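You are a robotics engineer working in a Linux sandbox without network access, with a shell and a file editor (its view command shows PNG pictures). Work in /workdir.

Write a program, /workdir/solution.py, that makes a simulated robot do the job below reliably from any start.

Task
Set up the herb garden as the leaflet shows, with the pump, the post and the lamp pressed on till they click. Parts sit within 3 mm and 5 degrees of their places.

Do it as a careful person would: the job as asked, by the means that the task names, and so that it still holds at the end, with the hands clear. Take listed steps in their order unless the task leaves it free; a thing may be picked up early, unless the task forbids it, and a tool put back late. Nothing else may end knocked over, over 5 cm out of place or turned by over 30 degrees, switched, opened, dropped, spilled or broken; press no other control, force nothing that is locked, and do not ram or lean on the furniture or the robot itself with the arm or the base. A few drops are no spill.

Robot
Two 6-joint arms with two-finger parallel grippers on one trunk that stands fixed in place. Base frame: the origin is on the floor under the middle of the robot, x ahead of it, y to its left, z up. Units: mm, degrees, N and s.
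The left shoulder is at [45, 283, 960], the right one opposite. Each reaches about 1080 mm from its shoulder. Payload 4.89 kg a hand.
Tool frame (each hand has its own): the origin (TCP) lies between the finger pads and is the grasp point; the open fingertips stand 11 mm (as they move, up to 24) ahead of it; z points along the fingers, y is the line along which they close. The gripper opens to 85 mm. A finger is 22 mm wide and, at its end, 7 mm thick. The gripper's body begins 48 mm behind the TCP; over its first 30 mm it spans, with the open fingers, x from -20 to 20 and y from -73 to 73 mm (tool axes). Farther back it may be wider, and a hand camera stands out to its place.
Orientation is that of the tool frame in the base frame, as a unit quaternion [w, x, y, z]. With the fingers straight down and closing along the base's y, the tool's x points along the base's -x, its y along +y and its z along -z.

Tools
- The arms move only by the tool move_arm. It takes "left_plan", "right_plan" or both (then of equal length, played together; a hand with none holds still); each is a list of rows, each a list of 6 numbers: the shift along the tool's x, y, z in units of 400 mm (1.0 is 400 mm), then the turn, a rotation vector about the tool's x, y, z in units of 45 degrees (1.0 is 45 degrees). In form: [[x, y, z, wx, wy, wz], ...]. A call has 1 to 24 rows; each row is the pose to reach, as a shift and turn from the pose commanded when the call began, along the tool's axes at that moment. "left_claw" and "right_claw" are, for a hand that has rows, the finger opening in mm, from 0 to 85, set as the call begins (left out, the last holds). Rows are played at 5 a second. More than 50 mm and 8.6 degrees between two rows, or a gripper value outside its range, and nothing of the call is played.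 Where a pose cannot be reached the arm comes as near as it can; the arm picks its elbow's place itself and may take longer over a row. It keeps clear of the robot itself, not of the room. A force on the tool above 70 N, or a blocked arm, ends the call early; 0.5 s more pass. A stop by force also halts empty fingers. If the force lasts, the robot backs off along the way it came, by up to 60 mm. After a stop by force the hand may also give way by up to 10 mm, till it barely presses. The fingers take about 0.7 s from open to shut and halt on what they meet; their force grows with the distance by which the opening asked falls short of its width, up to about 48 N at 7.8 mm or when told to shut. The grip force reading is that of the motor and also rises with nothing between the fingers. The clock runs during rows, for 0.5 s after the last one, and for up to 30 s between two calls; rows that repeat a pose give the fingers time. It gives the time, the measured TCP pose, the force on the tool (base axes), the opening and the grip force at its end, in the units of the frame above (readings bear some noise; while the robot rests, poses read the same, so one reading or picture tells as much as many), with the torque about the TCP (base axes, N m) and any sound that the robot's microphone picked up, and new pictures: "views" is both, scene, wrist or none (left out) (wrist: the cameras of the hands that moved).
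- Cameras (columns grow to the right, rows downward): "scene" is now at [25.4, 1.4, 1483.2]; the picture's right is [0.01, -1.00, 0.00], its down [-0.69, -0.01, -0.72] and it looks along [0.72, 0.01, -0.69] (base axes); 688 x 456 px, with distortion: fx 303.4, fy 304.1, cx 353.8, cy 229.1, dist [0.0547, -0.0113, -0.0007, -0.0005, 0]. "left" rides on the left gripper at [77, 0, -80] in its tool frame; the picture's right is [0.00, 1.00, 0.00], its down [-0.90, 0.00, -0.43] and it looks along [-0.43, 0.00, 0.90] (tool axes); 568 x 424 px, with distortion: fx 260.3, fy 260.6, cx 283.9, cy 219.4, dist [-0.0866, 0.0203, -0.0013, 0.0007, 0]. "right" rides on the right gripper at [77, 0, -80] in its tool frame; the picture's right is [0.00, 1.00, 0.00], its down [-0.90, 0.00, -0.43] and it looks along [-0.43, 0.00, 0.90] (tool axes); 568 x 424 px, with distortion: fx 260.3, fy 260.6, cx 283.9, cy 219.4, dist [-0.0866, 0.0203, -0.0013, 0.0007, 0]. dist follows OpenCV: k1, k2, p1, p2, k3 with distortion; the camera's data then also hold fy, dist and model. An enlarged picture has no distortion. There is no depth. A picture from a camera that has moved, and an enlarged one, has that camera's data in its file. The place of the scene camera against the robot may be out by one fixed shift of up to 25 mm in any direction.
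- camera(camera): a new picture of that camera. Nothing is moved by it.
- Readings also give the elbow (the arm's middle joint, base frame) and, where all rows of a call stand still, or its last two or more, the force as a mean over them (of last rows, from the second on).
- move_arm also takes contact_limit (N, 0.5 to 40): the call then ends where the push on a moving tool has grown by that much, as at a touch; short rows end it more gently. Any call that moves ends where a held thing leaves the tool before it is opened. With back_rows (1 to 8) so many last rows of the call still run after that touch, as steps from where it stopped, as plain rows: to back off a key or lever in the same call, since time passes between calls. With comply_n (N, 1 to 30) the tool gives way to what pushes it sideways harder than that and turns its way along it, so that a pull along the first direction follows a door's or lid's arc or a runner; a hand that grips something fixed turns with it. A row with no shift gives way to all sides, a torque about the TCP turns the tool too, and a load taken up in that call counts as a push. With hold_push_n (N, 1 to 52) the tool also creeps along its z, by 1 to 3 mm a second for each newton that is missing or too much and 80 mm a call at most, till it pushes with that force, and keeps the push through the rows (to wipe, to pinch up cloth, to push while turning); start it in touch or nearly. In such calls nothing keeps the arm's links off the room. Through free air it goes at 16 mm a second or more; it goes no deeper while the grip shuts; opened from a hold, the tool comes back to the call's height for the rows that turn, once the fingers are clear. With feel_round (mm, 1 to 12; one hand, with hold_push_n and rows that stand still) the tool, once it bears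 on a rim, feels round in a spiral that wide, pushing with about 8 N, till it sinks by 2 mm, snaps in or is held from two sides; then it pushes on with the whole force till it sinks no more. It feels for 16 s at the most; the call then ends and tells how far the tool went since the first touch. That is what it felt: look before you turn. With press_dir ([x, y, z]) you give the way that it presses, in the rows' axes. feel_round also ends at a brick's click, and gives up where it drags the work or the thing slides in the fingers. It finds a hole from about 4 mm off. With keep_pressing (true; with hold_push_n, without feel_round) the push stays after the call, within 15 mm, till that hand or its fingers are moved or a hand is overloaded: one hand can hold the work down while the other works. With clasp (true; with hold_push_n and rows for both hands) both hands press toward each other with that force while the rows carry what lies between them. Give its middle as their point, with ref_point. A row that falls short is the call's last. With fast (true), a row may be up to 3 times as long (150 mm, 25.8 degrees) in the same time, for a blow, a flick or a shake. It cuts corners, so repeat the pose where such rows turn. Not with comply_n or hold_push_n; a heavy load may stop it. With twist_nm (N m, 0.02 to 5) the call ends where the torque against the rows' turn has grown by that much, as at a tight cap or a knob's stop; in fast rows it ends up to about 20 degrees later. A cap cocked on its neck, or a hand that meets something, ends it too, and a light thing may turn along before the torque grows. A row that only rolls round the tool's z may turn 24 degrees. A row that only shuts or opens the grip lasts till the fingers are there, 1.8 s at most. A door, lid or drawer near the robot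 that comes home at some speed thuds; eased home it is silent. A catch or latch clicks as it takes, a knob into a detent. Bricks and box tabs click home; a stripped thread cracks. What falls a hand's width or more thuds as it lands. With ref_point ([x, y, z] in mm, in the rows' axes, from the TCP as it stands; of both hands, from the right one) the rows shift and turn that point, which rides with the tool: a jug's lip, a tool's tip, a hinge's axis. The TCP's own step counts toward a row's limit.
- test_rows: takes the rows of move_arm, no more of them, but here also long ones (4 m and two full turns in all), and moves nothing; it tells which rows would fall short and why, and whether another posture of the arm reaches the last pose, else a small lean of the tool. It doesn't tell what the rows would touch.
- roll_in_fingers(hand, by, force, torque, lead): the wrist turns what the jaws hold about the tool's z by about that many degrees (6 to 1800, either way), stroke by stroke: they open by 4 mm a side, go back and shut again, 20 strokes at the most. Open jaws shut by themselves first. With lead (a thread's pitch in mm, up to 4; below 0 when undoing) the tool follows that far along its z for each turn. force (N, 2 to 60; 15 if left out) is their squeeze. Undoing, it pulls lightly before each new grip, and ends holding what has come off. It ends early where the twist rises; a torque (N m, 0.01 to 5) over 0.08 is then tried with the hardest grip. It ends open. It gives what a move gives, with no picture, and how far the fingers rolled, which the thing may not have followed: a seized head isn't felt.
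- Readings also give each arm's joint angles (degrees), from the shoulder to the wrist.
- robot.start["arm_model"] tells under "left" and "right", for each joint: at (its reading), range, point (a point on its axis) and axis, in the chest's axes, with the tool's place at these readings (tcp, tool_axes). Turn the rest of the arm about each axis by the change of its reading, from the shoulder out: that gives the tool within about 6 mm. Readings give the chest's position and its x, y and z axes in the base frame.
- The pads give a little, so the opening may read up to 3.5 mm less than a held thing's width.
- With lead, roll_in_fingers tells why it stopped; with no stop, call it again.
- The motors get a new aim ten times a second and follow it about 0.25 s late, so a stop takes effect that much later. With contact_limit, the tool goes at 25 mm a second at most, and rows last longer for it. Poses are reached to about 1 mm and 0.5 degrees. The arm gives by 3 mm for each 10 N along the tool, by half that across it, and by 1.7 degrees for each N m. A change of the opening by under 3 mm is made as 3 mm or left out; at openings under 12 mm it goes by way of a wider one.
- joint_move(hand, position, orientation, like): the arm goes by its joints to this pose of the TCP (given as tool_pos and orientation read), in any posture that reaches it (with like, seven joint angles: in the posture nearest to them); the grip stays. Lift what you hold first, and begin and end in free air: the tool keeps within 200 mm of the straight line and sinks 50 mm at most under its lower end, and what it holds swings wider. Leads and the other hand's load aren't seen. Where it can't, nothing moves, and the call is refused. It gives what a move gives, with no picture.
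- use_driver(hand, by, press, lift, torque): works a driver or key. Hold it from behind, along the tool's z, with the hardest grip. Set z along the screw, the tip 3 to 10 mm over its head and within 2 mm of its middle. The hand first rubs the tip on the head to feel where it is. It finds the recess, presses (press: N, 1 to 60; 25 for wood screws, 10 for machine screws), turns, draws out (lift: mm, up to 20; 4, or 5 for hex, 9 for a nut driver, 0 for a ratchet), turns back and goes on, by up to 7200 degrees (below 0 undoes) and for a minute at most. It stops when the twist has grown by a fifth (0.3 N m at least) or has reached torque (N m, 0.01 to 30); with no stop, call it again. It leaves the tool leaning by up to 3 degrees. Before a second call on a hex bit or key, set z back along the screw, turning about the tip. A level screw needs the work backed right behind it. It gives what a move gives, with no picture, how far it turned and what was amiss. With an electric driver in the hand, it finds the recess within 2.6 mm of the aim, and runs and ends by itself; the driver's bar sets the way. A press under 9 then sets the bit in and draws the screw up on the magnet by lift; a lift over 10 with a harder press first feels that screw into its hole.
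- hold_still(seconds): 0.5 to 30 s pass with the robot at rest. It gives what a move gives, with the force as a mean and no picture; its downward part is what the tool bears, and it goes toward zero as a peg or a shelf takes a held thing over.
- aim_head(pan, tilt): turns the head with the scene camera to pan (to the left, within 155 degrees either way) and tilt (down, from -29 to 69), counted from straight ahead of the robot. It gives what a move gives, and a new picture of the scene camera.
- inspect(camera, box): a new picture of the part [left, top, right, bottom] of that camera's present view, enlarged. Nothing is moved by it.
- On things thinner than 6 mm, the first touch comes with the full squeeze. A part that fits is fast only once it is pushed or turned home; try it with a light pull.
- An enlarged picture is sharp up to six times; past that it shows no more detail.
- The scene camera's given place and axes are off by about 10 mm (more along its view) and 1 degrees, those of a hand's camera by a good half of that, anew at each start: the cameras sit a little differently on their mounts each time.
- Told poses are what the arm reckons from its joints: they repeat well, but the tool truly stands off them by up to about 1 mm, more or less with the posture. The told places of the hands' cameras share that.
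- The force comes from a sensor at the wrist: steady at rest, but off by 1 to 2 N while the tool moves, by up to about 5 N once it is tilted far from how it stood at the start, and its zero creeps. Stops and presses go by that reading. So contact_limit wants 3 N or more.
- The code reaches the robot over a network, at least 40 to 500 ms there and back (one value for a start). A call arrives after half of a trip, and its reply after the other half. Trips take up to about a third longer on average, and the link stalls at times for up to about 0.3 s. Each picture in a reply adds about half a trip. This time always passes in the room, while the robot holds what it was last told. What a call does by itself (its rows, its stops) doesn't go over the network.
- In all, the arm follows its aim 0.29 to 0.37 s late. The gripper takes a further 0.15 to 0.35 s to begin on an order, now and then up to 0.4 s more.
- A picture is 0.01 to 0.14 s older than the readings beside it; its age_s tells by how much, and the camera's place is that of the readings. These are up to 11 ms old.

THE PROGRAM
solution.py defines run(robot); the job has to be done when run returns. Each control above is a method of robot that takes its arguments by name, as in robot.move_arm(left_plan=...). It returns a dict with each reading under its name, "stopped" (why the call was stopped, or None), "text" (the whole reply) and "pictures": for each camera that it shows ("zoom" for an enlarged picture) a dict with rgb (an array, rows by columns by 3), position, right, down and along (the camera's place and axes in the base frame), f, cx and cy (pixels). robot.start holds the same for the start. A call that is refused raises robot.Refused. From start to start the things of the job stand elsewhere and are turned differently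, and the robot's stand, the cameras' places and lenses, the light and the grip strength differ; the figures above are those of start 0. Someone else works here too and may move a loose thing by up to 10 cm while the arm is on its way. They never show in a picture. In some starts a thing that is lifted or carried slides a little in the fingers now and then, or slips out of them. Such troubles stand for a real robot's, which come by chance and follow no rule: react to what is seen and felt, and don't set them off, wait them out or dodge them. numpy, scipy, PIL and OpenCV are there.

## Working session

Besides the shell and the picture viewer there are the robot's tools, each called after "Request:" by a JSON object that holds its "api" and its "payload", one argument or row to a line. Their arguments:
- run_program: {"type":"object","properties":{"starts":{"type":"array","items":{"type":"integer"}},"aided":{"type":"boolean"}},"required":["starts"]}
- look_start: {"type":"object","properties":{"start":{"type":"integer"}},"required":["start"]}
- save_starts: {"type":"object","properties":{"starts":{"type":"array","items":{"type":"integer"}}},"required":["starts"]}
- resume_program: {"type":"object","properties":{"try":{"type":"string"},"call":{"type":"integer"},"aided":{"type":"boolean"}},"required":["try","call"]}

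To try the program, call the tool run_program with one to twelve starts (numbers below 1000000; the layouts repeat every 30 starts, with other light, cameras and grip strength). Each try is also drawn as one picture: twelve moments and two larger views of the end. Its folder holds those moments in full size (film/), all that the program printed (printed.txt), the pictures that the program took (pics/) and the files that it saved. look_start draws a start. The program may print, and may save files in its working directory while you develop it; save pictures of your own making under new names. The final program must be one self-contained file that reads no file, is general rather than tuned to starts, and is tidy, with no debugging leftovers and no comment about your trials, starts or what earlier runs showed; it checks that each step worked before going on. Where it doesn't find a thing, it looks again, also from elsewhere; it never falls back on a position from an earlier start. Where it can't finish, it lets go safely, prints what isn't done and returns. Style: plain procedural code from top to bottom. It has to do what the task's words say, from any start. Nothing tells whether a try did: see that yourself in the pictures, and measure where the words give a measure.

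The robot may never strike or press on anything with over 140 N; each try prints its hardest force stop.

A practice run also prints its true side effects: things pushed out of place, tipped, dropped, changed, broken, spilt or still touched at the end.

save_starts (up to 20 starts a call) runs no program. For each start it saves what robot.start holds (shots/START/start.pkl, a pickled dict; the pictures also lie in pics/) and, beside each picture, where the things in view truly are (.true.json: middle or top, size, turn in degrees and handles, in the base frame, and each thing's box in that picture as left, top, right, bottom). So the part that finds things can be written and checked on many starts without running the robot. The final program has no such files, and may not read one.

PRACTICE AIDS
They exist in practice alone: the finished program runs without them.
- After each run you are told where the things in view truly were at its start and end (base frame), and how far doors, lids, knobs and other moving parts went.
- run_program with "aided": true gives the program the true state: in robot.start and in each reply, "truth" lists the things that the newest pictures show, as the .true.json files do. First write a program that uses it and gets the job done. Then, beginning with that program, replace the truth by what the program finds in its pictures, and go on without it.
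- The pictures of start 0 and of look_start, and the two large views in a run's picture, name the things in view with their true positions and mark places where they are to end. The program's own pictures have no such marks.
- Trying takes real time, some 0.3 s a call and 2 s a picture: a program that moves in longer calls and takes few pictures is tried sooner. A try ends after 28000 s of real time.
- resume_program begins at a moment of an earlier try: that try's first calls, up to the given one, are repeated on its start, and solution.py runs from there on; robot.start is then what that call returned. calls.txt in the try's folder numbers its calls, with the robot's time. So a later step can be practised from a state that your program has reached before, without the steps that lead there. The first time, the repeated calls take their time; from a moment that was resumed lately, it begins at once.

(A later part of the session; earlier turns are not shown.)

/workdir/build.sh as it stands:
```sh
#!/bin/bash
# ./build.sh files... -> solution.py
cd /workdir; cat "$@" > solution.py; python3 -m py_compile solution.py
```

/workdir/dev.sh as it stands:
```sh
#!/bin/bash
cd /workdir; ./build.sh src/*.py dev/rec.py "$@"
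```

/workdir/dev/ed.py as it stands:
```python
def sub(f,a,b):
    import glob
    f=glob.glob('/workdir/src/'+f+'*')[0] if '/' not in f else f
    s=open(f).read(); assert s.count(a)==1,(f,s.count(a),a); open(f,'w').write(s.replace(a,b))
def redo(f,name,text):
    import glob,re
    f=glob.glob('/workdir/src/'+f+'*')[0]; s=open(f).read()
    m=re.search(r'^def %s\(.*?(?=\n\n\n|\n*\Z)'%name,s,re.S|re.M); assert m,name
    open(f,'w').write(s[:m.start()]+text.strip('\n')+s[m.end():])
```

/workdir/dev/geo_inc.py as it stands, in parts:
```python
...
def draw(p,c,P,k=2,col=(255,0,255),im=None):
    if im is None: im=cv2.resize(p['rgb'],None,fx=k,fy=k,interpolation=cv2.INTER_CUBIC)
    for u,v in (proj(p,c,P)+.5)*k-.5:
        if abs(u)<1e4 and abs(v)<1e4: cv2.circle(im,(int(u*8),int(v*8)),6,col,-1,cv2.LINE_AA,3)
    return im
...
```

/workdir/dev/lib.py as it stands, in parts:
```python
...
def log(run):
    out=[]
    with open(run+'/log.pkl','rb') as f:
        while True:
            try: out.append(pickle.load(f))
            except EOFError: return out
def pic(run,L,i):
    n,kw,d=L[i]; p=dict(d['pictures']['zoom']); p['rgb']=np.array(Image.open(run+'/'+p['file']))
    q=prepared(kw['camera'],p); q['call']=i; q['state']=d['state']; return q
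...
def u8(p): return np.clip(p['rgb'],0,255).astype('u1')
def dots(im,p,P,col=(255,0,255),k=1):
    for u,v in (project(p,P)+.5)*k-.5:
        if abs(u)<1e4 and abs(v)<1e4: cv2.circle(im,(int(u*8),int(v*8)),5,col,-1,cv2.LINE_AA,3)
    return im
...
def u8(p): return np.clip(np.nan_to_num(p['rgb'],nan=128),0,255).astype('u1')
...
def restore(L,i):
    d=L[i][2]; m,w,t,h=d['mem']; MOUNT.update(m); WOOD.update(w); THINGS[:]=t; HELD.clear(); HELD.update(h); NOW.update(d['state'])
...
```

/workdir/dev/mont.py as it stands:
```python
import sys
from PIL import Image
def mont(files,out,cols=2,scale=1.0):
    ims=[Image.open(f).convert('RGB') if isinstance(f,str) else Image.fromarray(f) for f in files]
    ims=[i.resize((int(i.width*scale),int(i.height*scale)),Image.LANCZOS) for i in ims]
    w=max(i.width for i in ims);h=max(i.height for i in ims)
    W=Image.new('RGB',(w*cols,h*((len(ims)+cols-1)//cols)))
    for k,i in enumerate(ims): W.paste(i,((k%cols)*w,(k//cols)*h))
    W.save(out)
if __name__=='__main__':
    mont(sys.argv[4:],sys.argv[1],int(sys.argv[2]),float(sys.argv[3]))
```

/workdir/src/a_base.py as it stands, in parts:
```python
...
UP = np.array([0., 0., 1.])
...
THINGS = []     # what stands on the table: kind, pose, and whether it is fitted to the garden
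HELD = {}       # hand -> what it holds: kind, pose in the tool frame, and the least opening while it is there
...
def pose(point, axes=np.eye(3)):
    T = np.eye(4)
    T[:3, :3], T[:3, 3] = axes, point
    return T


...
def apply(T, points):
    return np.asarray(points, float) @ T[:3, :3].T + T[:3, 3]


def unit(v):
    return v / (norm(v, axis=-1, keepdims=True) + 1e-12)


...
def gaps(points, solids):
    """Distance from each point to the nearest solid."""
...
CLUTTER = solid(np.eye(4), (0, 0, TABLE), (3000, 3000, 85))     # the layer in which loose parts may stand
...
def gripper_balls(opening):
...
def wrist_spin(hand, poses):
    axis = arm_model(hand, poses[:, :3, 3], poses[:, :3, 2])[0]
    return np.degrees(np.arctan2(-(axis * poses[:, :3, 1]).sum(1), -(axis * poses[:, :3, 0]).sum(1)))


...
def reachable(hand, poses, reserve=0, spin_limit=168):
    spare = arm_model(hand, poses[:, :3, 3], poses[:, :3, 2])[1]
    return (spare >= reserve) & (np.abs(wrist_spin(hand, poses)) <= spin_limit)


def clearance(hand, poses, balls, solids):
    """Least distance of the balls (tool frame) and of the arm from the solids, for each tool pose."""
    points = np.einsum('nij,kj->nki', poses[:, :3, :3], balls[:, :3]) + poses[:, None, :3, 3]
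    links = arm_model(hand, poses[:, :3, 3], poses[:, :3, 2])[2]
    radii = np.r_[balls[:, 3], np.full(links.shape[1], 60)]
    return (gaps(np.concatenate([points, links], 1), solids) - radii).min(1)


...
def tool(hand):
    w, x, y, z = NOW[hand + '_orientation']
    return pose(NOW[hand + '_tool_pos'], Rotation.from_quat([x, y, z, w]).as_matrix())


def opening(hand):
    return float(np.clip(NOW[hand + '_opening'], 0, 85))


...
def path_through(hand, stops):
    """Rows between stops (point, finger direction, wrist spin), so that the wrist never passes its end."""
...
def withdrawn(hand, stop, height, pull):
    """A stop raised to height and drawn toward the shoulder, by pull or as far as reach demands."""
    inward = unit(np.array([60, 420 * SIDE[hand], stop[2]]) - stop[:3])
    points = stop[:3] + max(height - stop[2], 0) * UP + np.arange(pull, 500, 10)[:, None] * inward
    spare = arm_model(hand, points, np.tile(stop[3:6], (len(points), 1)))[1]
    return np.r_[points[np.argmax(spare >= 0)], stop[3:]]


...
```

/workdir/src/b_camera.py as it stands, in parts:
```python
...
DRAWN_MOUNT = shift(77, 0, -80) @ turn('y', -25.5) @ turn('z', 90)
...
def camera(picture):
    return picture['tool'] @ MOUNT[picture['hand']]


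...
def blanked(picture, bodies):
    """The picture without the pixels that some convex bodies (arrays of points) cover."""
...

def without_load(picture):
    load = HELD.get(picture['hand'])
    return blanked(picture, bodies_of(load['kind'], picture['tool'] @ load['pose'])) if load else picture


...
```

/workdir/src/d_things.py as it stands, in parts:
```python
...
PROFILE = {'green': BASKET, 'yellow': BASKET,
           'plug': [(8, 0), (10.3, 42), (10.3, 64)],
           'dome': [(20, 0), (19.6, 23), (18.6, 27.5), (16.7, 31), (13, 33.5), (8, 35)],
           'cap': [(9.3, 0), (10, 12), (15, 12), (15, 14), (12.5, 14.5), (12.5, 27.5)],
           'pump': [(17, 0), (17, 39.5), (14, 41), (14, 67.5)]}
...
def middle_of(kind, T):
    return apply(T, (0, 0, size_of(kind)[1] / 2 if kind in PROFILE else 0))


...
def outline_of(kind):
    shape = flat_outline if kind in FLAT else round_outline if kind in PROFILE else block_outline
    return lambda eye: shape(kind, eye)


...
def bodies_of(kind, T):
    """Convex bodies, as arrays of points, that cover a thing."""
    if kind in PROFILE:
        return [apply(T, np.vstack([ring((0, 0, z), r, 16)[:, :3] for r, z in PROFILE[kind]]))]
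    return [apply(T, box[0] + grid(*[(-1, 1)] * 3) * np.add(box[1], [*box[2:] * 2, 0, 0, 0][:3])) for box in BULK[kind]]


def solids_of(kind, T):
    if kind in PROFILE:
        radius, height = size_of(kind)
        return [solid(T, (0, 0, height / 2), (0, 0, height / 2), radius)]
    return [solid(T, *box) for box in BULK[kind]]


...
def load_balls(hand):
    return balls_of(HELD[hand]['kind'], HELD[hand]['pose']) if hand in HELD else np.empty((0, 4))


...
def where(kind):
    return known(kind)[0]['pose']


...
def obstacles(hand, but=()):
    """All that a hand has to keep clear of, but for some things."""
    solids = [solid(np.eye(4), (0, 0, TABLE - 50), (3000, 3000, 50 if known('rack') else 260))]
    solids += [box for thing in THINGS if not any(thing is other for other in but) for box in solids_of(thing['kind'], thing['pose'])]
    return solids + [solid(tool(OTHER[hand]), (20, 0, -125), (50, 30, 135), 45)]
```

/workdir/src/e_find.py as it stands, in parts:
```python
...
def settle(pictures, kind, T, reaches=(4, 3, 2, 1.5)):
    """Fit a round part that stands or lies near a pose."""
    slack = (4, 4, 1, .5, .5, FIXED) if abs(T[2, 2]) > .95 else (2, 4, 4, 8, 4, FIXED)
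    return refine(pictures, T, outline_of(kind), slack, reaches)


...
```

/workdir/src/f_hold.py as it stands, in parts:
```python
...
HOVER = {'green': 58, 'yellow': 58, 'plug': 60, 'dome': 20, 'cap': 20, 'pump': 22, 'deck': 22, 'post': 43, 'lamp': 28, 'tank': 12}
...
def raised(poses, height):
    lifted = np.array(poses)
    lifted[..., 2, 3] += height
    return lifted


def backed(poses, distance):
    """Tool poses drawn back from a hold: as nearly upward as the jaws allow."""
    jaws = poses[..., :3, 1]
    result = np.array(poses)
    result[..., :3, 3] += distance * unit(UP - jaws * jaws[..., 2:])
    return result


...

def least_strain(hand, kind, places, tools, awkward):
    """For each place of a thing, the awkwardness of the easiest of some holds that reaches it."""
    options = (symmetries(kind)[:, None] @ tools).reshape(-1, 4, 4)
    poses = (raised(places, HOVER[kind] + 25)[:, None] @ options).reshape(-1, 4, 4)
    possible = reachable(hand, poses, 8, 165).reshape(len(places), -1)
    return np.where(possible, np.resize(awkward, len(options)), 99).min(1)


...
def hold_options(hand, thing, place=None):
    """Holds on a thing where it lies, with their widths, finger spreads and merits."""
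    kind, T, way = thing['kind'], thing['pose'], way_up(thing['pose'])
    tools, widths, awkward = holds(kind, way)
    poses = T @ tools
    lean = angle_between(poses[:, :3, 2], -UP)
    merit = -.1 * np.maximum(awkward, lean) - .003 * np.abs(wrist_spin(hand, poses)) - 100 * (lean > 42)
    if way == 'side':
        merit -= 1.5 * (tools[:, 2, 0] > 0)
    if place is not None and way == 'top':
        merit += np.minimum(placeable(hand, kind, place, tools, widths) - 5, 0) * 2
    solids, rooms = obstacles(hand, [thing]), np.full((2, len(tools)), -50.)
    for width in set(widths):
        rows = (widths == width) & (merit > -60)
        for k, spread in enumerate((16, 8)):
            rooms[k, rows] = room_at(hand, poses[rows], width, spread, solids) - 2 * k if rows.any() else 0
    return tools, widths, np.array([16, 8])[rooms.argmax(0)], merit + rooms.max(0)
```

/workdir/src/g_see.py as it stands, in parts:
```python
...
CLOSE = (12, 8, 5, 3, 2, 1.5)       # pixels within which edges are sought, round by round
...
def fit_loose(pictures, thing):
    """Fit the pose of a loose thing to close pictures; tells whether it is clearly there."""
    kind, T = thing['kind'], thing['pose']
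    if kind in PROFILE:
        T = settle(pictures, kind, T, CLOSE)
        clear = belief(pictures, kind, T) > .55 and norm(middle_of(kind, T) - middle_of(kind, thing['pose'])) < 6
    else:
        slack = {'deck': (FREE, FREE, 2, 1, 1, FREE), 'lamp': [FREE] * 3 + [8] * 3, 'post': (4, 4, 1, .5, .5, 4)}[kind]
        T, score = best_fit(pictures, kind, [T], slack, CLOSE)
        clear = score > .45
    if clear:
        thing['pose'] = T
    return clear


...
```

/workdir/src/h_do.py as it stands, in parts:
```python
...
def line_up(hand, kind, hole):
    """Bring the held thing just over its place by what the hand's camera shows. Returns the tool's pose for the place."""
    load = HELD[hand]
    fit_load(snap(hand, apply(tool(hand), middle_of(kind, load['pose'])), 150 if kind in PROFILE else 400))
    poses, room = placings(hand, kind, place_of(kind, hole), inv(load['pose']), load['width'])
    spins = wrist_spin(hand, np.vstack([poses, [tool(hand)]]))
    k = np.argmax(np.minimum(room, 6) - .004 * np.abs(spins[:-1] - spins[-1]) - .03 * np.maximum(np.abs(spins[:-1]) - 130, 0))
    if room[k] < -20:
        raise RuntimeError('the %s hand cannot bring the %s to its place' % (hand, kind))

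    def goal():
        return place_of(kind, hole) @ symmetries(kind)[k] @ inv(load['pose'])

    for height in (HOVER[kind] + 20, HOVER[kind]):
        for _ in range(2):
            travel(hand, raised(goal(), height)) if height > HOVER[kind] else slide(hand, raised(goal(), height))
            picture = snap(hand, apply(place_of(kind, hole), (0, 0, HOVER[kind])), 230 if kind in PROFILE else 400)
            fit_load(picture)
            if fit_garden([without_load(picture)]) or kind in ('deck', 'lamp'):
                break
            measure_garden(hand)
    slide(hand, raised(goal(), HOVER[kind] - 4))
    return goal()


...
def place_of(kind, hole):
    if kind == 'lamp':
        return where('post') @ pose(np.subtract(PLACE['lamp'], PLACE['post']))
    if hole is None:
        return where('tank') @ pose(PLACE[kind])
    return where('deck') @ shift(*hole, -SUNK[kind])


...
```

Request:
{"api": "run_program", "payload": {
  "starts": [0]
}}

```text
start 0: the program ran to its end; ended at 210 s after 103 calls; force stops 0; side effects: none; picture: runs/019_start0/film.png
truly, at the start (base frame, mm): garden tank middle [845.0, 36.0, 777.0], turned 75.0 degrees; planting deck middle [694.0, 370.0, 756.0], turned -90.0 degrees; green pod basket middle [674.0, -124.0, 759.0], turned 80.0 degrees; peat plug middle [730.0, -172.0, 767.0], turned -90.0 degrees; pod dome middle [792.0, -172.0, 765.0], turned -90.0 degrees; green pod basket middle [607.0, -215.0, 759.0], turned 178.0 degrees; peat plug middle [730.0, -226.0, 767.0], turned -90.0 degrees; pod dome middle [616.0, -334.0, 747.0], turned -91.0 degrees; green pod basket middle [675.0, -334.0, 764.0], turned -90.0 degrees; peat plug middle [730.0, -280.0, 767.0], turned -90.0 degrees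; pod dome middle [792.0, -280.0, 765.0], turned -90.0 degrees; yellow pod basket middle [675.0, -226.0, 764.0], turned -90.0 degrees; peat plug middle [730.0, -334.0, 767.0], turned -90.0 degrees; pod dome middle [954.0, -253.0, 747.0], turned 38.0 degrees; yellow pod basket middle [646.0, -438.0, 759.0], turned -36.0 degrees; peat plug middle [730.0, -388.0, 767.0], turned -90.0 degrees
truly, at the end (base frame, mm): garden tank middle [822.0, 31.0, 777.0], turned 90.0 degrees; planting deck middle [694.0, 370.0, 756.0], turned -90.0 degrees; green pod basket middle [674.0, -124.0, 759.0], turned 80.0 degrees; peat plug middle [730.0, -172.0, 767.0], turned -90.0 degrees; pod dome middle [792.0, -172.0, 765.0], turned -90.0 degrees; green pod basket middle [607.0, -215.0, 759.0], turned 178.0 degrees; peat plug middle [730.0, -226.0, 767.0], turned -90.0 degrees; pod dome middle [616.0, -334.0, 747.0], turned -91.0 degrees; green pod basket middle [675.0, -334.0, 764.0], turned -90.0 degrees; peat plug middle [730.0, -280.0, 767.0], turned -90.0 degrees; pod dome middle [792.0, -280.0, 765.0], turned -90.0 degrees; yellow pod basket middle [675.0, -226.0, 764.0], turned -90.0 degrees; peat plug middle [730.0, -334.0, 767.0], turned -90.0 degrees; pod dome middle [954.0, -253.0, 747.0], turned 38.0 degrees; yellow pod basket middle [646.0, -438.0, 759.0], turned -36.0 degrees; peat plug middle [730.0, -388.0, 767.0], turned -90.0 degrees
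Trying again, as the pump has slipped out of the right hand
Stopped, as the pump could not be fitted. Not fitted: pump, deck, green, green, green, yellow, yellow, plug, plug, plug, plug, plug, dome, dome, dome, dome, dome, cap, post, lamp.
cpu 23
```

```bash
cd /workdir; sed -n '22,80p' runs/019_start0/trace.txt | cut -c1-200; cat >> dev/lib.py <<'E'
def sheet(run,calls,cols=3,scale=.75,out='/workdir/v/a.png'):
    fs=[f for c in calls for f in sorted(glob.glob('%s/p%03d_*.png'%(run,c)))]
    save([cv2.putText(np.array(Image.open(f).convert('RGB')),os.path.basename(f)[1:4],(5,25),0,.8,(255,0,0),2) for f in fs],cols,scale,out)
def save(ims,cols=3,scale=1,out='/workdir/v/a.png'):
    if os.path.exists(out): os.remove(out)
    h=max(i.shape[0] for i in ims); w=max(i.shape[1] for i in ims); M=np.zeros((-(-len(ims)//cols)*h,cols*w,3),'u1')
    for k,i in enumerate(ims): M[k//cols*h:k//cols*h+i.shape[0],k%cols*w:k%cols*w+i.shape[1]]=i
    Image.fromarray(cv2.resize(M,None,fx=scale,fy=scale,interpolation=cv2.INTER_AREA)).save(out)
E
cat > sheet.sh <<'E'
#!/bin/bash
# sheet.sh runprefix cols scale calls...
r=$(ls -d /workdir/runs/$1 | tail -1); c=$2; s=$3; shift 3
python3 -c "exec(open('/workdir/dev/lib.py').read()); sheet('$r',[int(v) for v in '$*'.split()],$c,$s)"
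E
chmod +x sheet.sh; ls runs/019_start0 | grep zoom | tr '\n' ' '
```

```text
 44   84   =fit_garden True [<836.3 30.9 823.8 y89.9 t0.0> 0.88]
 44   84 fit pump None
 44   84  =choose [right pump<858.9 -382.7 748.5 y0.0 t0.4>] 
 44   84  pick right pump<858.9 -382.7 748.5 y0.0 t0.4> <863.5 -69.4 742.0 y89.9 t0.0>
 48   94   =fit_loose True pump<859.1 -381.5 748.0 y0.0 t0.4> s0.77 b0.80
 51   99   =clasp True <858.8 -381.6 820.6 y-179.8 t179.5> F[-0.1  0.1  0.2] w27.9 g48
 52  101  =pick True 
 52  101  insert right pump None
 53  101    =fit_load True pump<-1.0 0.6 73.3 y-179.8 t179.5> s0.61
 53  101      ! move_arm stopped=stopped in row 18 (right hand): the held thing left the tool; the commanded pose is now th heard=thud
 54  106  search right pump [ 837.4  -80.6 1000.2]
 60  115   =list_parts None [pump<819.7 -77.2 737.5 y-0.0 t0.0>]
 60  115  =choose [right pump<819.7 -77.2 737.5 y-0.0 t0.0>] 
 60  115  pick right pump<819.7 -77.2 737.5 y-0.0 t0.0> <863.5 -69.4 742.0 y89.9 t0.0>
 62  119   =fit_loose False pump<819.7 -77.2 737.5 y-0.0 t0.0> s0.42 b0.47
 62  119  =pick False 
 62  119  search right pump [819.7 -77.3 771.2]
 69  132   =list_parts None [pump<819.0 -78.0 737.2 y0.0 t0.0>]
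 69  132  =choose [right pump<819.0 -78.0 737.2 y0.0 t0.0>] 
 69  132  pick right pump<819.0 -78.0 737.2 y0.0 t0.0> <863.5 -69.4 742.0 y89.9 t0.0>
 72  140   =fit_loose False pump<819.0 -78.0 737.2 y0.0 t0.0> s0.42 b0.46
 72  140  =pick False 
 72  140  search right pump [819. -78. 771.]
 79  153   =list_parts None [pump<819.0 -77.9 737.0 y0.0 t0.1>]
 79  153  =choose [right pump<819.0 -77.9 737.0 y0.0 t0.1>] 
 79  153  pick right pump<819.0 -77.9 737.0 y0.0 t0.1> <863.5 -69.4 742.0 y89.9 t0.0>
 82  162   =fit_loose False pump<819.0 -77.9 737.0 y0.0 t0.1> s0.37 b0.44
 82  162  =pick False 
 82  162  search right pump [819.  -77.9 770.8]
 89  175   =list_parts None [pump<818.4 -77.4 737.1 y-0.0 t0.1>]
 89  175  =choose [right pump<818.4 -77.4 737.1 y-0.0 t0.1>] 
 89  175  pick right pump<818.4 -77.4 737.1 y-0.0 t0.1> <863.5 -69.4 742.0 y89.9 t0.0>
 92  184   =fit_loose False pump<818.4 -77.4 737.1 y-0.0 t0.1> s0.41 b0.46
 92  184  =pick False 
 92  184  search right pump [818.4 -77.4 770.8]
 99  197   =list_parts None [pump<818.5 -77.3 737.5 y-0.0 t0.1>]
 99  197  =choose [right pump<818.5 -77.3 737.5 y-0.0 t0.1>] 
 99  197  pick right pump<818.5 -77.3 737.5 y-0.0 t0.1> <863.5 -69.4 742.0 y89.9 t0.0>
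102  206   =fit_loose False pump<818.5 -77.3 737.5 y-0.0 t0.1> s0.41 b0.46
102  206  =pick False 
p003_zoom.png p005_zoom.png p007_zoom.png p009_zoom.png p011_zoom.png p013_zoom.png p016_zoom.png p018_zoom.png p020_zoom.png p022_zoom.png p024_zoom.png p026_zoom.png p028_zoom.png p031_zoom.png p040_zoom.png p043_zoom.png p047_zoom.png p052_zoom.png p055_zoom.png p057_zoom.png p059_zoom.png p061_zoom.png p063_zoom.png p066_zoom.png p068_zoom.png p071_zoom.png p073_zoom.png p076_zoom.png p078_zoom.png p081_zoom.png p083_zoom.png p086_zoom.png p088_zoom.png p091_zoom.png p093_zoom.png p096_zoom.png p098_zoom.png p101_zoom.png 
```

```bash
cd /workdir; ./sheet.sh '019_start0' 3 .75 47 52 55 57 59 61; python3 - <<'E'
exec(open('/workdir/dev/lib.py').read())
L=log('/workdir/runs/019_start0'); print(L[54][2]['text'][-700:]); print(L[54][2]['state']['right_tool_pos'],L[54][2]['state']['right_opening'], len(L[54][1]['right_plan']))
L=log('/workdir/runs/018_start0'); print([ (i,round(L[i][2]['state']['right_opening'],1)) for i in range(96,103)])
E
```

```text
002]
left_wrist_force: [0.2, -0.4, -0.3]
left_moment: [0.05, 0.04, 0.01]
left_opening: 84.9
left_gripper_force: 0.0
left_joint angles: [-7.2, -9.7, 0.0, 106.5, 96.8, 90.2, -7.4]
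left_elbow: [-10.0, 404.1, 1379.0]
right_tool_pos: [837.2, -80.6, 1010.5]
right_orientation: [0.0, 0.502, 0.865, 0.0]
right_wrist_force: [-0.1, 0.0, 0.3]
right_moment: [-0.02, 0.01, 0.0]
right_opening: 84.9
right_gripper_force: 0.1
right_joint angles: [14.5, 55.1, 0.0, 27.7, 82.8, 90.0, 74.7]
right_elbow: [395.9, -326.1, 1203.1]
right joints allow a turn about the tool's z of: [100.0, -250.0]
chest position: [-0.1, 0.1, 960.1]
chest axes: [[1.0, 0.0, 0.0], [0.0, 1.0, 0.0], [0.0, 0.0, 1.0]]
head pan, tilt: [0.7, 43.7]
[837.2, -80.6, 1010.5] 84.9 3
[(96, 27.9), (97, 27.9), (98, 27.9), (99, 27.9), (100, 27.9), (101, 27.9), (102, 27.9)]
```

View /workdir/v/a.png

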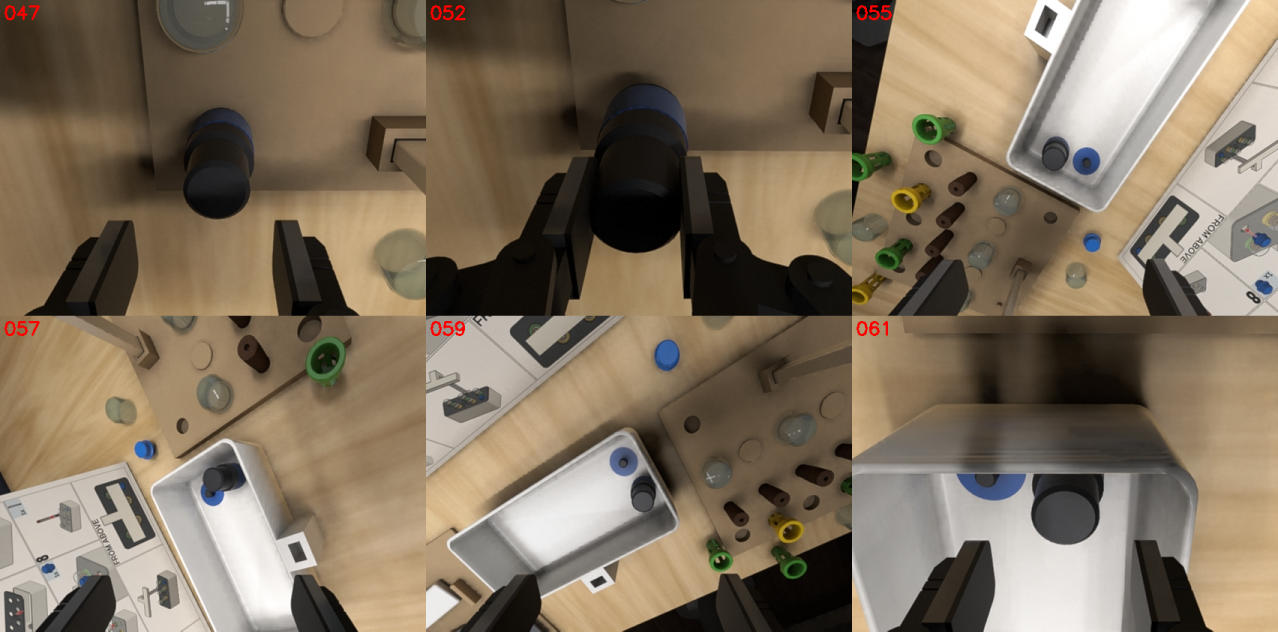

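```bash
cd /workdir; python3 - <<'E'
exec(open('/workdir/dev/ed.py').read())
redo('a','route','''
def detours(hand, first, last):
    """Lists of stops between two stops, the low and short ones first."""
    yield [first, last]
    level = max(first[2], last[2])
    sideways = np.r_[unit(np.cross(UP, last[:3] - first[:3])), 0, 0, 0, 0]
    ways = [(0, 0), (0, 90), (0, -90), (120, 0), (250, 0)]
    for rise, pull, swerve in sorted([(rise, *way) for rise in (0, 30, 60, 90, 130, 180, 240, 320) for way in ways],
                                     key=lambda way: way[0] + .8 * way[1] + .6 * abs(way[2])):
        up, down = (withdrawn(hand, stop, level + rise, pull) for stop in (first, last))
        yield [first, up] + [up + k * (down - up) + swerve * sideways for k in (.25, .75) if swerve] + [down, last]


def route(hand, goal, width):
    """A clear path to goal; with a load it keeps over the table."""
    ends = np.array([tool(hand), goal])
    first, last = np.c_[ends[:, :3, 3], ends[:, :3, 2], wrist_spin(hand, ends)]
    balls = np.vstack([gripper_balls(width), gripper_balls(opening(hand)), load_balls(hand)])
    hazards = [(solids, clearance(hand, ends, balls, solids)) for solids in (obstacles(hand), [CLUTTER])]
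    best, best_path = -np.inf, None
    for stops in detours(hand, first, last):
        path = path_through(hand, stops)
        away = path[:, None, :3, 3] - ends[:, :3, 3]
        growth = .2 * np.abs(away[..., 2]) + .4 * norm(away[..., :2], axis=2)
        margin = min((clearance(hand, path, balls, solids) - (room + growth).min(1).clip(max=25)).min() for solids, room in hazards)
        margin -= 100 * (~reachable(hand, path, -6, 175)).any()
        margin -= 4 * (hand in HELD and path[:, 0, 3].min() < min(*ends[:, 0, 3], where('corner')[0, 3] + 110) - 5)
        if margin > best:
            best, best_path = margin, path
        if best > -2:
            break
    if best < -18:
        raise RuntimeError('the %s hand finds no clear way' % hand)
    return best_path
''')
sub('b',"""def without_load(picture):""",'''def unhidden(picture, thing):
    """The picture without whatever stands between the camera and a round part."""
    points = bodies_of(thing['kind'], thing['pose'])[0][::4]
    rays = points[:, None] + unit(camera(picture)[:3, 3] - points)[:, None] * np.arange(2, 220, 2.5)[:, None]
    hiding = [body for other in THINGS if other is not thing and other['kind'] != 'corner'
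              for box, body in zip(solids_of(other['kind'], other['pose']), bodies_of(other['kind'], other['pose']))
              if body[:, 2].max() > middle_of(thing['kind'], thing['pose'])[2] and gaps(rays, [box]).min() < 0]
    return blanked(picture, hiding)


def without_load(picture):''')
sub('g',"""        T = settle(pictures, kind, T, CLOSE)
""","""        pictures = [unhidden(p, thing) for p in pictures]
        T = settle(pictures, kind, T, CLOSE)
""")
sub('f',"""def least_strain(""",'''def view_of(target, poses, solids):
    """How clear, up to 15 mm, the camera's line of sight to a target is from each tool pose."""
    eyes = (poses @ DRAWN_MOUNT)[:, :3, 3]
    return gaps(target + unit(eyes - target)[:, None] * np.arange(30, 150, 8)[:, None], solids).min(1).clip(0, 15)


def least_strain(''')
sub('f',"""    for width in set(widths):""","""    merit += .1 * (view_of(middle_of(kind, T), backed(poses, 55), solids) - 15) * (kind in PROFILE)
    for width in set(widths):""")
sub('h',"""    k = np.argmax(np.minimum(room, 6) - .004""","""    view = view_of(place_of(kind, hole)[:3, 3], raised(poses, HOVER[kind]), obstacles(hand)) * (kind == 'pump')
    k = np.argmax(np.minimum(room, 6) + .15 * view - .004""")
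E
./dev.sh
```

```text
(no output)
```

Request:
{"api": "run_program", "payload": {
  "starts": [29,2,5]
}}

```text
start 29: the program ran to its end; ended at 359 s after 180 calls; force stops 0; side effects: herb pump on the floor; picture: runs/020_start29/film.png
truly, at the start (base frame, mm): garden tank middle [772.0, 114.0, 777.0], turned 176.0 degrees; planting deck middle [702.0, 432.0, 756.0], turned -90.0 degrees; green pod basket middle [871.0, -379.0, 759.0], turned -123.0 degrees; peat plug middle [708.0, -134.0, 767.0], turned -78.0 degrees; pod dome middle [769.0, -121.0, 765.0], turned -78.0 degrees; green pod basket middle [612.0, -281.0, 759.0], turned -27.0 degrees; peat plug middle [720.0, -187.0, 767.0], turned -78.0 degrees; pod dome middle [780.0, -174.0, 765.0], turned -78.0 degrees; green pod basket middle [602.0, -155.0, 759.0], turned 9.0 degrees; peat plug middle [954.0, -146.0, 762.0], turned 163.0 degrees; pod dome middle [791.0, -227.0, 765.0], turned -78.0 degrees; yellow pod basket middle [919.0, -202.0, 759.0], turned -18.0 degrees; peat plug middle [742.0, -292.0, 767.0], turned -78.0 degrees; pod dome middle [681.0, -254.0, 765.0], turned -114.0 degrees; yellow pod basket middle [626.0, -367.0, 759.0], turned 102.0 degrees; peat plug middle [633.0, -91.0, 762.0], turned -170.0 degrees
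truly, at the end (base frame, mm): garden tank middle [814.0, 94.0, 777.0], turned -136.0 degrees; planting deck middle [702.0, 432.0, 756.0], turned -90.0 degrees; green pod basket middle [871.0, -379.0, 759.0], turned -123.0 degrees; peat plug middle [708.0, -134.0, 767.0], turned -78.0 degrees; pod dome middle [769.0, -121.0, 765.0], turned -78.0 degrees; green pod basket middle [612.0, -281.0, 759.0], turned -27.0 degrees; peat plug middle [720.0, -187.0, 767.0], turned -78.0 degrees; pod dome middle [780.0, -174.0, 765.0], turned -78.0 degrees; green pod basket middle [602.0, -155.0, 759.0], turned 9.0 degrees; peat plug middle [954.0, -146.0, 762.0], turned 163.0 degrees; pod dome middle [791.0, -227.0, 765.0], turned -78.0 degrees; yellow pod basket middle [919.0, -202.0, 759.0], turned -18.0 degrees; peat plug middle [742.0, -292.0, 767.0], turned -78.0 degrees; pod dome middle [681.0, -254.0, 765.0], turned -114.0 degrees; yellow pod basket middle [626.0, -367.0, 759.0], turned 102.0 degrees; peat plug middle [633.0, -91.0, 762.0], turned -170.0 degrees
Trying again, as the right hand finds no clear way
Trying again, as no loose pump is to be seen
Trying again, as no loose pump is to be seen
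Stopped, as the pump could not be fitted. Not fitted: pump, deck, green, green, green, yellow, yellow, plug, plug, plug, plug, plug, dome, dome, dome, dome, dome, cap, post, lamp.
cpu 37

start 2: the program ran to its end; ended at 480 s after 282 calls; force stops 0; side effects: none; picture: runs/020_start2/film.png
truly, at the start (base frame, mm): garden tank middle [770.0, 14.0, 777.0], turned 8.0 degrees; planting deck middle [708.0, 363.0, 756.0], turned -90.0 degrees; green pod basket middle [633.0, -145.0, 759.0], turned 68.0 degrees; peat plug middle [753.0, -126.0, 762.0], turned -2.0 degrees; pod dome middle [792.0, -172.0, 765.0], turned -90.0 degrees; green pod basket middle [675.0, -280.0, 764.0], turned -90.0 degrees; peat plug middle [730.0, -226.0, 767.0], turned -90.0 degrees; pod dome middle [792.0, -226.0, 765.0], turned -90.0 degrees; green pod basket middle [608.0, -371.0, 759.0], turned 18.0 degrees; peat plug middle [730.0, -280.0, 767.0], turned -90.0 degrees; pod dome middle [792.0, -280.0, 765.0], turned -90.0 degrees; yellow pod basket middle [624.0, -217.0, 759.0], turned 125.0 degrees; peat plug middle [952.0, -245.0, 762.0], turned 42.0 degrees; pod dome middle [792.0, -334.0, 765.0], turned -90.0 degrees; yellow pod basket middle [661.0, -451.0, 759.0], turned 121.0 degrees; peat plug middle [730.0, -388.0, 767.0], turned -90.0 degrees
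truly, at the end (base frame, mm): garden tank middle [769.0, 13.0, 777.0], turned 8.0 degrees; planting deck middle [762.0, -3.0, 831.0], turned 8.0 degrees; green pod basket middle [633.0, -145.0, 759.0], turned 68.0 degrees; peat plug middle [753.0, -126.0, 762.0], turned -2.0 degrees; pod dome middle [792.0, -172.0, 765.0], turned -90.0 degrees; green pod basket middle [675.0, -280.0, 764.0], turned -90.0 degrees; peat plug middle [730.0, -226.0, 767.0], turned -90.0 degrees; pod dome middle [792.0, -226.0, 765.0], turned -90.0 degrees; green pod basket middle [608.0, -371.0, 759.0], turned 18.0 degrees; peat plug middle [730.0, -280.0, 767.0], turned -90.0 degrees; pod dome middle [792.0, -280.0, 765.0], turned -90.0 degrees; yellow pod basket middle [624.0, -217.0, 759.0], turned 125.0 degrees; peat plug middle [952.0, -245.0, 762.0], turned 42.0 degrees; pod dome middle [792.0, -334.0, 765.0], turned -90.0 degrees; yellow pod basket middle [661.0, -451.0, 759.0], turned 121.0 degrees; peat plug middle [730.0, -388.0, 767.0], turned -90.0 degrees
Trying again, as no loose deck is to be seen
Trying again, as no loose deck is to be seen
Trying again, as no loose deck is to be seen
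Trying again, as no loose deck is to be seen
Trying again, as no loose deck is to be seen
Stopped, as the deck could not be fitted. Not fitted: deck, green, green, green, yellow, yellow, plug, plug, plug, plug, plug, dome, dome, dome, dome, dome, cap, post, lamp.
cpu 34

start 5: the program ran to its end; ended at 497 s after 279 calls; force stops 0; side effects: none; picture: runs/020_start5/film.png
truly, at the start (base frame, mm): garden tank middle [827.0, 8.0, 777.0], turned 7.0 degrees; planting deck middle [674.0, 349.0, 756.0], turned -90.0 degrees; green pod basket middle [675.0, -172.0, 764.0], turned -90.0 degrees; peat plug middle [671.0, -125.0, 762.0], turned -57.0 degrees; pod dome middle [792.0, -172.0, 765.0], turned -90.0 degrees; green pod basket middle [610.0, -191.0, 759.0], turned 118.0 degrees; peat plug middle [730.0, -226.0, 767.0], turned -90.0 degrees; pod dome middle [957.0, -240.0, 747.0], turned -72.0 degrees; green pod basket middle [613.0, -298.0, 759.0], turned -55.0 degrees; peat plug middle [730.0, -280.0, 767.0], turned -90.0 degrees; pod dome middle [792.0, -280.0, 765.0], turned -90.0 degrees; yellow pod basket middle [603.0, -360.0, 759.0], turned -48.0 degrees; peat plug middle [675.0, -334.0, 767.0], turned 96.0 degrees; pod dome middle [726.0, -362.0, 765.0], turned -85.0 degrees; yellow pod basket middle [701.0, -434.0, 759.0], turned -72.0 degrees; peat plug middle [642.0, -438.0, 762.0], turned -157.0 degrees
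truly, at the end (base frame, mm): garden tank middle [827.0, 8.0, 777.0], turned 7.0 degrees; planting deck middle [790.0, -21.0, 835.0], turned 7.0 degrees; green pod basket middle [675.0, -172.0, 764.0], turned -90.0 degrees; peat plug middle [671.0, -125.0, 762.0], turned -57.0 degrees; pod dome middle [792.0, -172.0, 765.0], turned -90.0 degrees; green pod basket middle [610.0, -191.0, 759.0], turned 118.0 degrees; peat plug middle [730.0, -226.0, 767.0], turned -90.0 degrees; pod dome middle [957.0, -240.0, 747.0], turned -72.0 degrees; green pod basket middle [613.0, -298.0, 759.0], turned -55.0 degrees; peat plug middle [730.0, -280.0, 767.0], turned -90.0 degrees; pod dome middle [792.0, -280.0, 765.0], turned -90.0 degrees; yellow pod basket middle [603.0, -360.0, 759.0], turned -48.0 degrees; peat plug middle [675.0, -334.0, 767.0], turned 96.0 degrees; pod dome middle [726.0, -362.0, 765.0], turned -85.0 degrees; yellow pod basket middle [701.0, -434.0, 759.0], turned -72.0 degrees; peat plug middle [642.0, -438.0, 762.0], turned -157.0 degrees
Trying again, as no loose deck is to be seen
Trying again, as no loose deck is to be seen
Trying again, as no loose deck is to be seen
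Trying again, as no loose deck is to be seen
Trying again, as no loose deck is to be seen
Stopped, as the deck could not be fitted. Not fitted: deck, green, green, green, yellow, yellow, plug, plug, plug, plug, plug, dome, dome, dome, dome, dome, cap, post, lamp.
cpu 34
```

```bash
cd /workdir; tr_(){ awk '/fit pump/{p=1} p' runs/$1/trace.txt | head -$2 | cut -c1-170; }; tr_ 020_start29 34; echo; tr_ 020_start2 50
```

```text
 28   43 fit pump None
 28   43  =choose [right pump<877.0 -310.3 746.6 y0.0 t0.2>] 
 28   43  pick right pump<877.0 -310.3 746.6 y0.0 t0.2> <873.4 150.3 742.3 y176.5 t0.1>
 32   64   =fit_loose True pump<877.4 -309.2 746.5 y0.0 t0.2> s0.75 b0.76
 35   70   =clasp True <868.0 -309.6 819.1 y-179.7 t155.9> F[ 0.2 -0.5  0.2] w27.2 g52
 36   72  =pick True 
 36   72  insert right pump None
 37   72    =fit_load True pump<19.2 0.1 69.2 y-179.8 t157.6> s0.66
 40   79    =fit_load True pump<20.1 0.1 68.0 y-179.8 t155.5> s0.64
 40   79    =fit_garden True [<770.7 128.1 824.6 y177.1 t0.1> 0.85]
 42   80    =fit_load True pump<23.3 0.1 67.4 y-179.7 t152.7> s0.63
 42   80    =fit_garden True [<770.5 128.2 824.9 y177.0 t0.1> 0.66]
 43   82   =line_up <863.0 145.7 813.6 y-152.7 t152.7> 
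 43   82     ! move_arm stopped=stopped in row 4 (right hand): the force on the tool changed by as much as was asked; the  heard=None
 46   85    =fit_load True pump<21.8 -0.1 68.8 y-179.7 t152.9> s0.48
 48   87    =fit_load True pump<20.0 -0.0 69.2 y-179.7 t154.3> s0.63
 48   87    =fit_garden True [<770.4 128.1 824.7 y177.1 t0.1> 0.82]
 50   88    =fit_load True pump<20.3 -0.1 69.6 y-179.7 t154.0> s0.60
 50   88    =fit_garden True [<770.4 128.3 824.6 y176.9 t0.1> 0.71]
 51   90   =line_up <861.1 144.7 814.1 y-152.9 t154.0> 
 51   90     ! move_arm stopped=stopped in row 6 (right hand): the force on the tool changed by as much as was asked; the  heard=None
 53  109   =press None <860.6 145.6 817.7 y-154.3 t154.1> F[-4.  -4.1  8.4] w27.2 g52
 54  111   =press None <861.7 146.0 815.0 y-154.0 t153.4> F[-3.1 -4.2 19.5] w27.2 g51
 54  111      ! move_arm stopped=None heard=snap
 55  114   =press None <861.4 145.9 814.3 y-154.1 t152.8> F[-7.8 -7.4 33.9] w27.2 g52
 57  118  =release <873.8 151.7 743.1 y25.6 t1.1> <861.7 146.7 852.8 y-154.3 t153.7> F[-0.2 -0.1  0.1] w38.0 g0
 66  130  =sits None s0.65 place <871.9 150.3 742.7 y176.9 t0.1>
 66  130  search right pump [873.2 151.5 776.9]
 73  144   =list_parts None [pump<869.8 152.1 738.0 y-0.0 t0.3>]
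 73  144  =choose [right pump<869.8 152.1 738.0 y-0.0 t0.3>] 
 73  144  pick right pump<869.8 152.1 738.0 y-0.0 t0.3> <871.9 150.3 742.7 y176.9 t0.1>
 75  149   =fit_loose False pump<869.8 152.1 738.0 y-0.0 t0.3> s0.56 b0.39
 75  149  =pick False 
 75  149  search right pump [870.  152.2 771.8]

 26   38 fit pump None
 26   38  =choose [right pump<915.9 -345.5 765.8 y153.1 t87.8>] 
 26   38  pick right pump<915.9 -345.5 765.8 y153.1 t87.8> <676.9 -41.0 743.4 y8.0 t0.0>
 32   65   =fit_loose True pump<914.8 -346.1 765.0 y151.6 t89.0> s0.59 b0.65
 34   68   =fit_loose True pump<914.9 -346.0 764.3 y149.1 t89.4> s0.60 b0.64
 37   73   =clasp True <898.4 -341.5 779.1 y-25.7 t170.0> F[ 0.1 -0.5  0. ] w33.5 g51
 38   76  =pick True 
 38   76  hand_over right <676.9 -41.0 743.4 y8.0 t0.0>
 39   76   =fit_load True pump<14.7 -0.1 15.2 y87.2 t89.5> s0.67
 39   76   =meeting [<780.1 -201.5 908.9 y105.4 t50.5> <0.0 0.0 72.9 y45.0 t180.0> 28.00] 
 50  101   =clasp True <781.4 -146.3 957.1 y155.7 t129.9> F[0.6 2.7 1.2] w27.9 g51
 52  105  =hand_over left 
 52  105  insert left pump None
 53  105    =fit_load True pump<-0.4 -0.3 73.6 y45.1 t178.7> s0.71
 55  110    =fit_load True pump<1.8 -0.3 73.6 y45.0 t179.5> s0.59
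 55  110    =fit_garden True [<772.3 -0.0 826.0 y8.0 t0.0> 0.62]
 57  111    =fit_load True pump<2.6 -0.4 73.6 y45.0 t178.8> s0.63
 57  111    =fit_garden True [<772.4 -0.5 825.8 y7.6 t0.0> 0.54]
 58  112   =line_up <677.4 -41.6 817.7 y142.6 t178.8> 
 58  112     ! move_arm stopped=stopped in row 7 (left hand): the force on the tool changed by as much as was asked; the c heard=None
 60  116   =press None <678.4 -43.0 818.7 y142.5 t178.6> F[-1.8  2.  19.7] w27.9 g51
 60  116      ! move_arm stopped=None heard=snap
 61  119   =press None <678.1 -42.5 816.8 y142.5 t178.4> F[-6.   5.2 33.2] w27.9 g51
 63  123  =release <677.6 -42.3 743.2 y97.5 t0.5> <676.6 -42.7 858.0 y142.5 t178.6> F[ 0.3  0.4 -0.5] w38.4 g0
 64  123  =sits <677.2 -40.7 743.4 y7.6 t1.8> s0.63 place <676.6 -40.9 744.0 y7.6 t0.0>
 64  123 fit deck None
 64  123  =choose [left deck<709.8 363.8 754.8 y-89.5 t0.3>] 
 64  123  measure_garden left
 69  134   =fit_garden True [<772.6 0.2 825.0 y8.2 t0.0> 0.75]
 69  134  pick left deck<709.8 363.8 754.8 y-89.5 t0.3> <772.6 0.2 829.5 y8.2 t0.0>
 73  139   =fit_loose True deck<709.0 362.8 754.8 y-89.6 t0.1> s0.90 b0.64
 76  145   =fit_loose True deck<709.0 363.1 754.8 y-89.6 t0.3> s0.76 b0.64
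 79  151   =clasp True <683.1 362.7 782.4 y-179.8 t179.4> F[ 0.2  0.8 -0.1] w12.0 g51
 80  153  =pick True 
 80  153  insert left deck None
 81  153    =fit_load True deck<-24.7 0.4 26.9 y-90.3 t179.5> s0.73
 83  157    =fit_load True deck<-24.6 0.3 26.7 y-90.3 t179.4> s0.73
 83  157    =fit_garden True [<769.2 -0.2 825.0 y8.2 t0.0> 0.82]
 85  159    =fit_load True deck<-24.6 0.3 26.6 y-90.3 t179.4> s0.75
 85  159    =fit_garden False [<767.3 -2.1 825.0 y7.3 t0.0> 0.44]
 86  160   =line_up <772.6 -24.6 856.0 y-82.2 t179.4> 
 86  160     ! move_arm stopped=stopped in row 7 (left hand): the force on the tool changed by as much as was asked; the c heard=None
 89  163    =fit_load True deck<-24.6 0.3 26.6 y-90.2 t178.8> s0.74
 91  164    =fit_load True deck<-24.6 0.2 26.6 y-90.2 t178.8> s0.73
 91  164    =fit_garden True [<769.5 -0.3 825.1 y8.2 t0.0> 0.79]
 93  166    =fit_load True deck<-24.6 0.2 26.5 y-90.2 t178.8> s0.76
 93  166    =fit_garden True [<768.0 -2.2 825.0 y7.5 t0.0> 0.51]
 94  167   =line_up <770.7 -26.7 856.0 y-82.8 t178.8> 
 94  167     ! move_arm stopped=stopped in row 7 (left hand): the force on the tool changed by as much as was asked; the c heard=None
 95  169      ! move_arm stopped=stopped in row 7 (left hand): it sank and bears again, or is held from two sides; the comm heard=None
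```

```bash
cd /workdir; cat >> dev/lib.py <<'E'
def drawn(run,L,i,after=True):
    restore(L,i); p=pic(run,L,i); im=u8(p); im=(255*(im/255.)**.7).astype('u1'); h=p['hand']; restore(L,min(i+after,len(L)-1))
    items=[(t['kind'],t['pose'],(255,0,255)) for t in THINGS if t['kind'] not in('corner','leaflet','card','rack')]
    if h in HELD: items.append((HELD[h]['kind'],p['tool']@HELD[h]['pose'],(0,255,0)))
    for kind,T,col in items:
        rows=outline_of(kind)(apply(inv(T),camera(p)[:3,3])); P=apply(T,rows[:,:3]); dots(im,p,P[apply(inv(camera(p)),P)[:,2]>10],col)
    return cv2.putText(im,str(i),(5,25),0,.8,(255,0,0),2)
E
cat > draw.sh <<'E'
#!/bin/bash
# draw.sh cols scale run:call ...
c=$1; s=$2; shift 2
python3 -c "
exec(open('/workdir/dev/lib.py').read()); ims=[]
for a in '$*'.split():
    r,cs=a.split(':'); r=sorted(glob.glob('/workdir/runs/'+r))[-1]; L=log(r); ims+=[drawn(r,L,int(c)) for c in cs.split(',')]
save(ims,$c,$s)"
E
chmod +x draw.sh; ./draw.sh 3 .9 020_start29:36,39,41 020_start2:54,56,63,82,84,80
```

```text
(no output)
```

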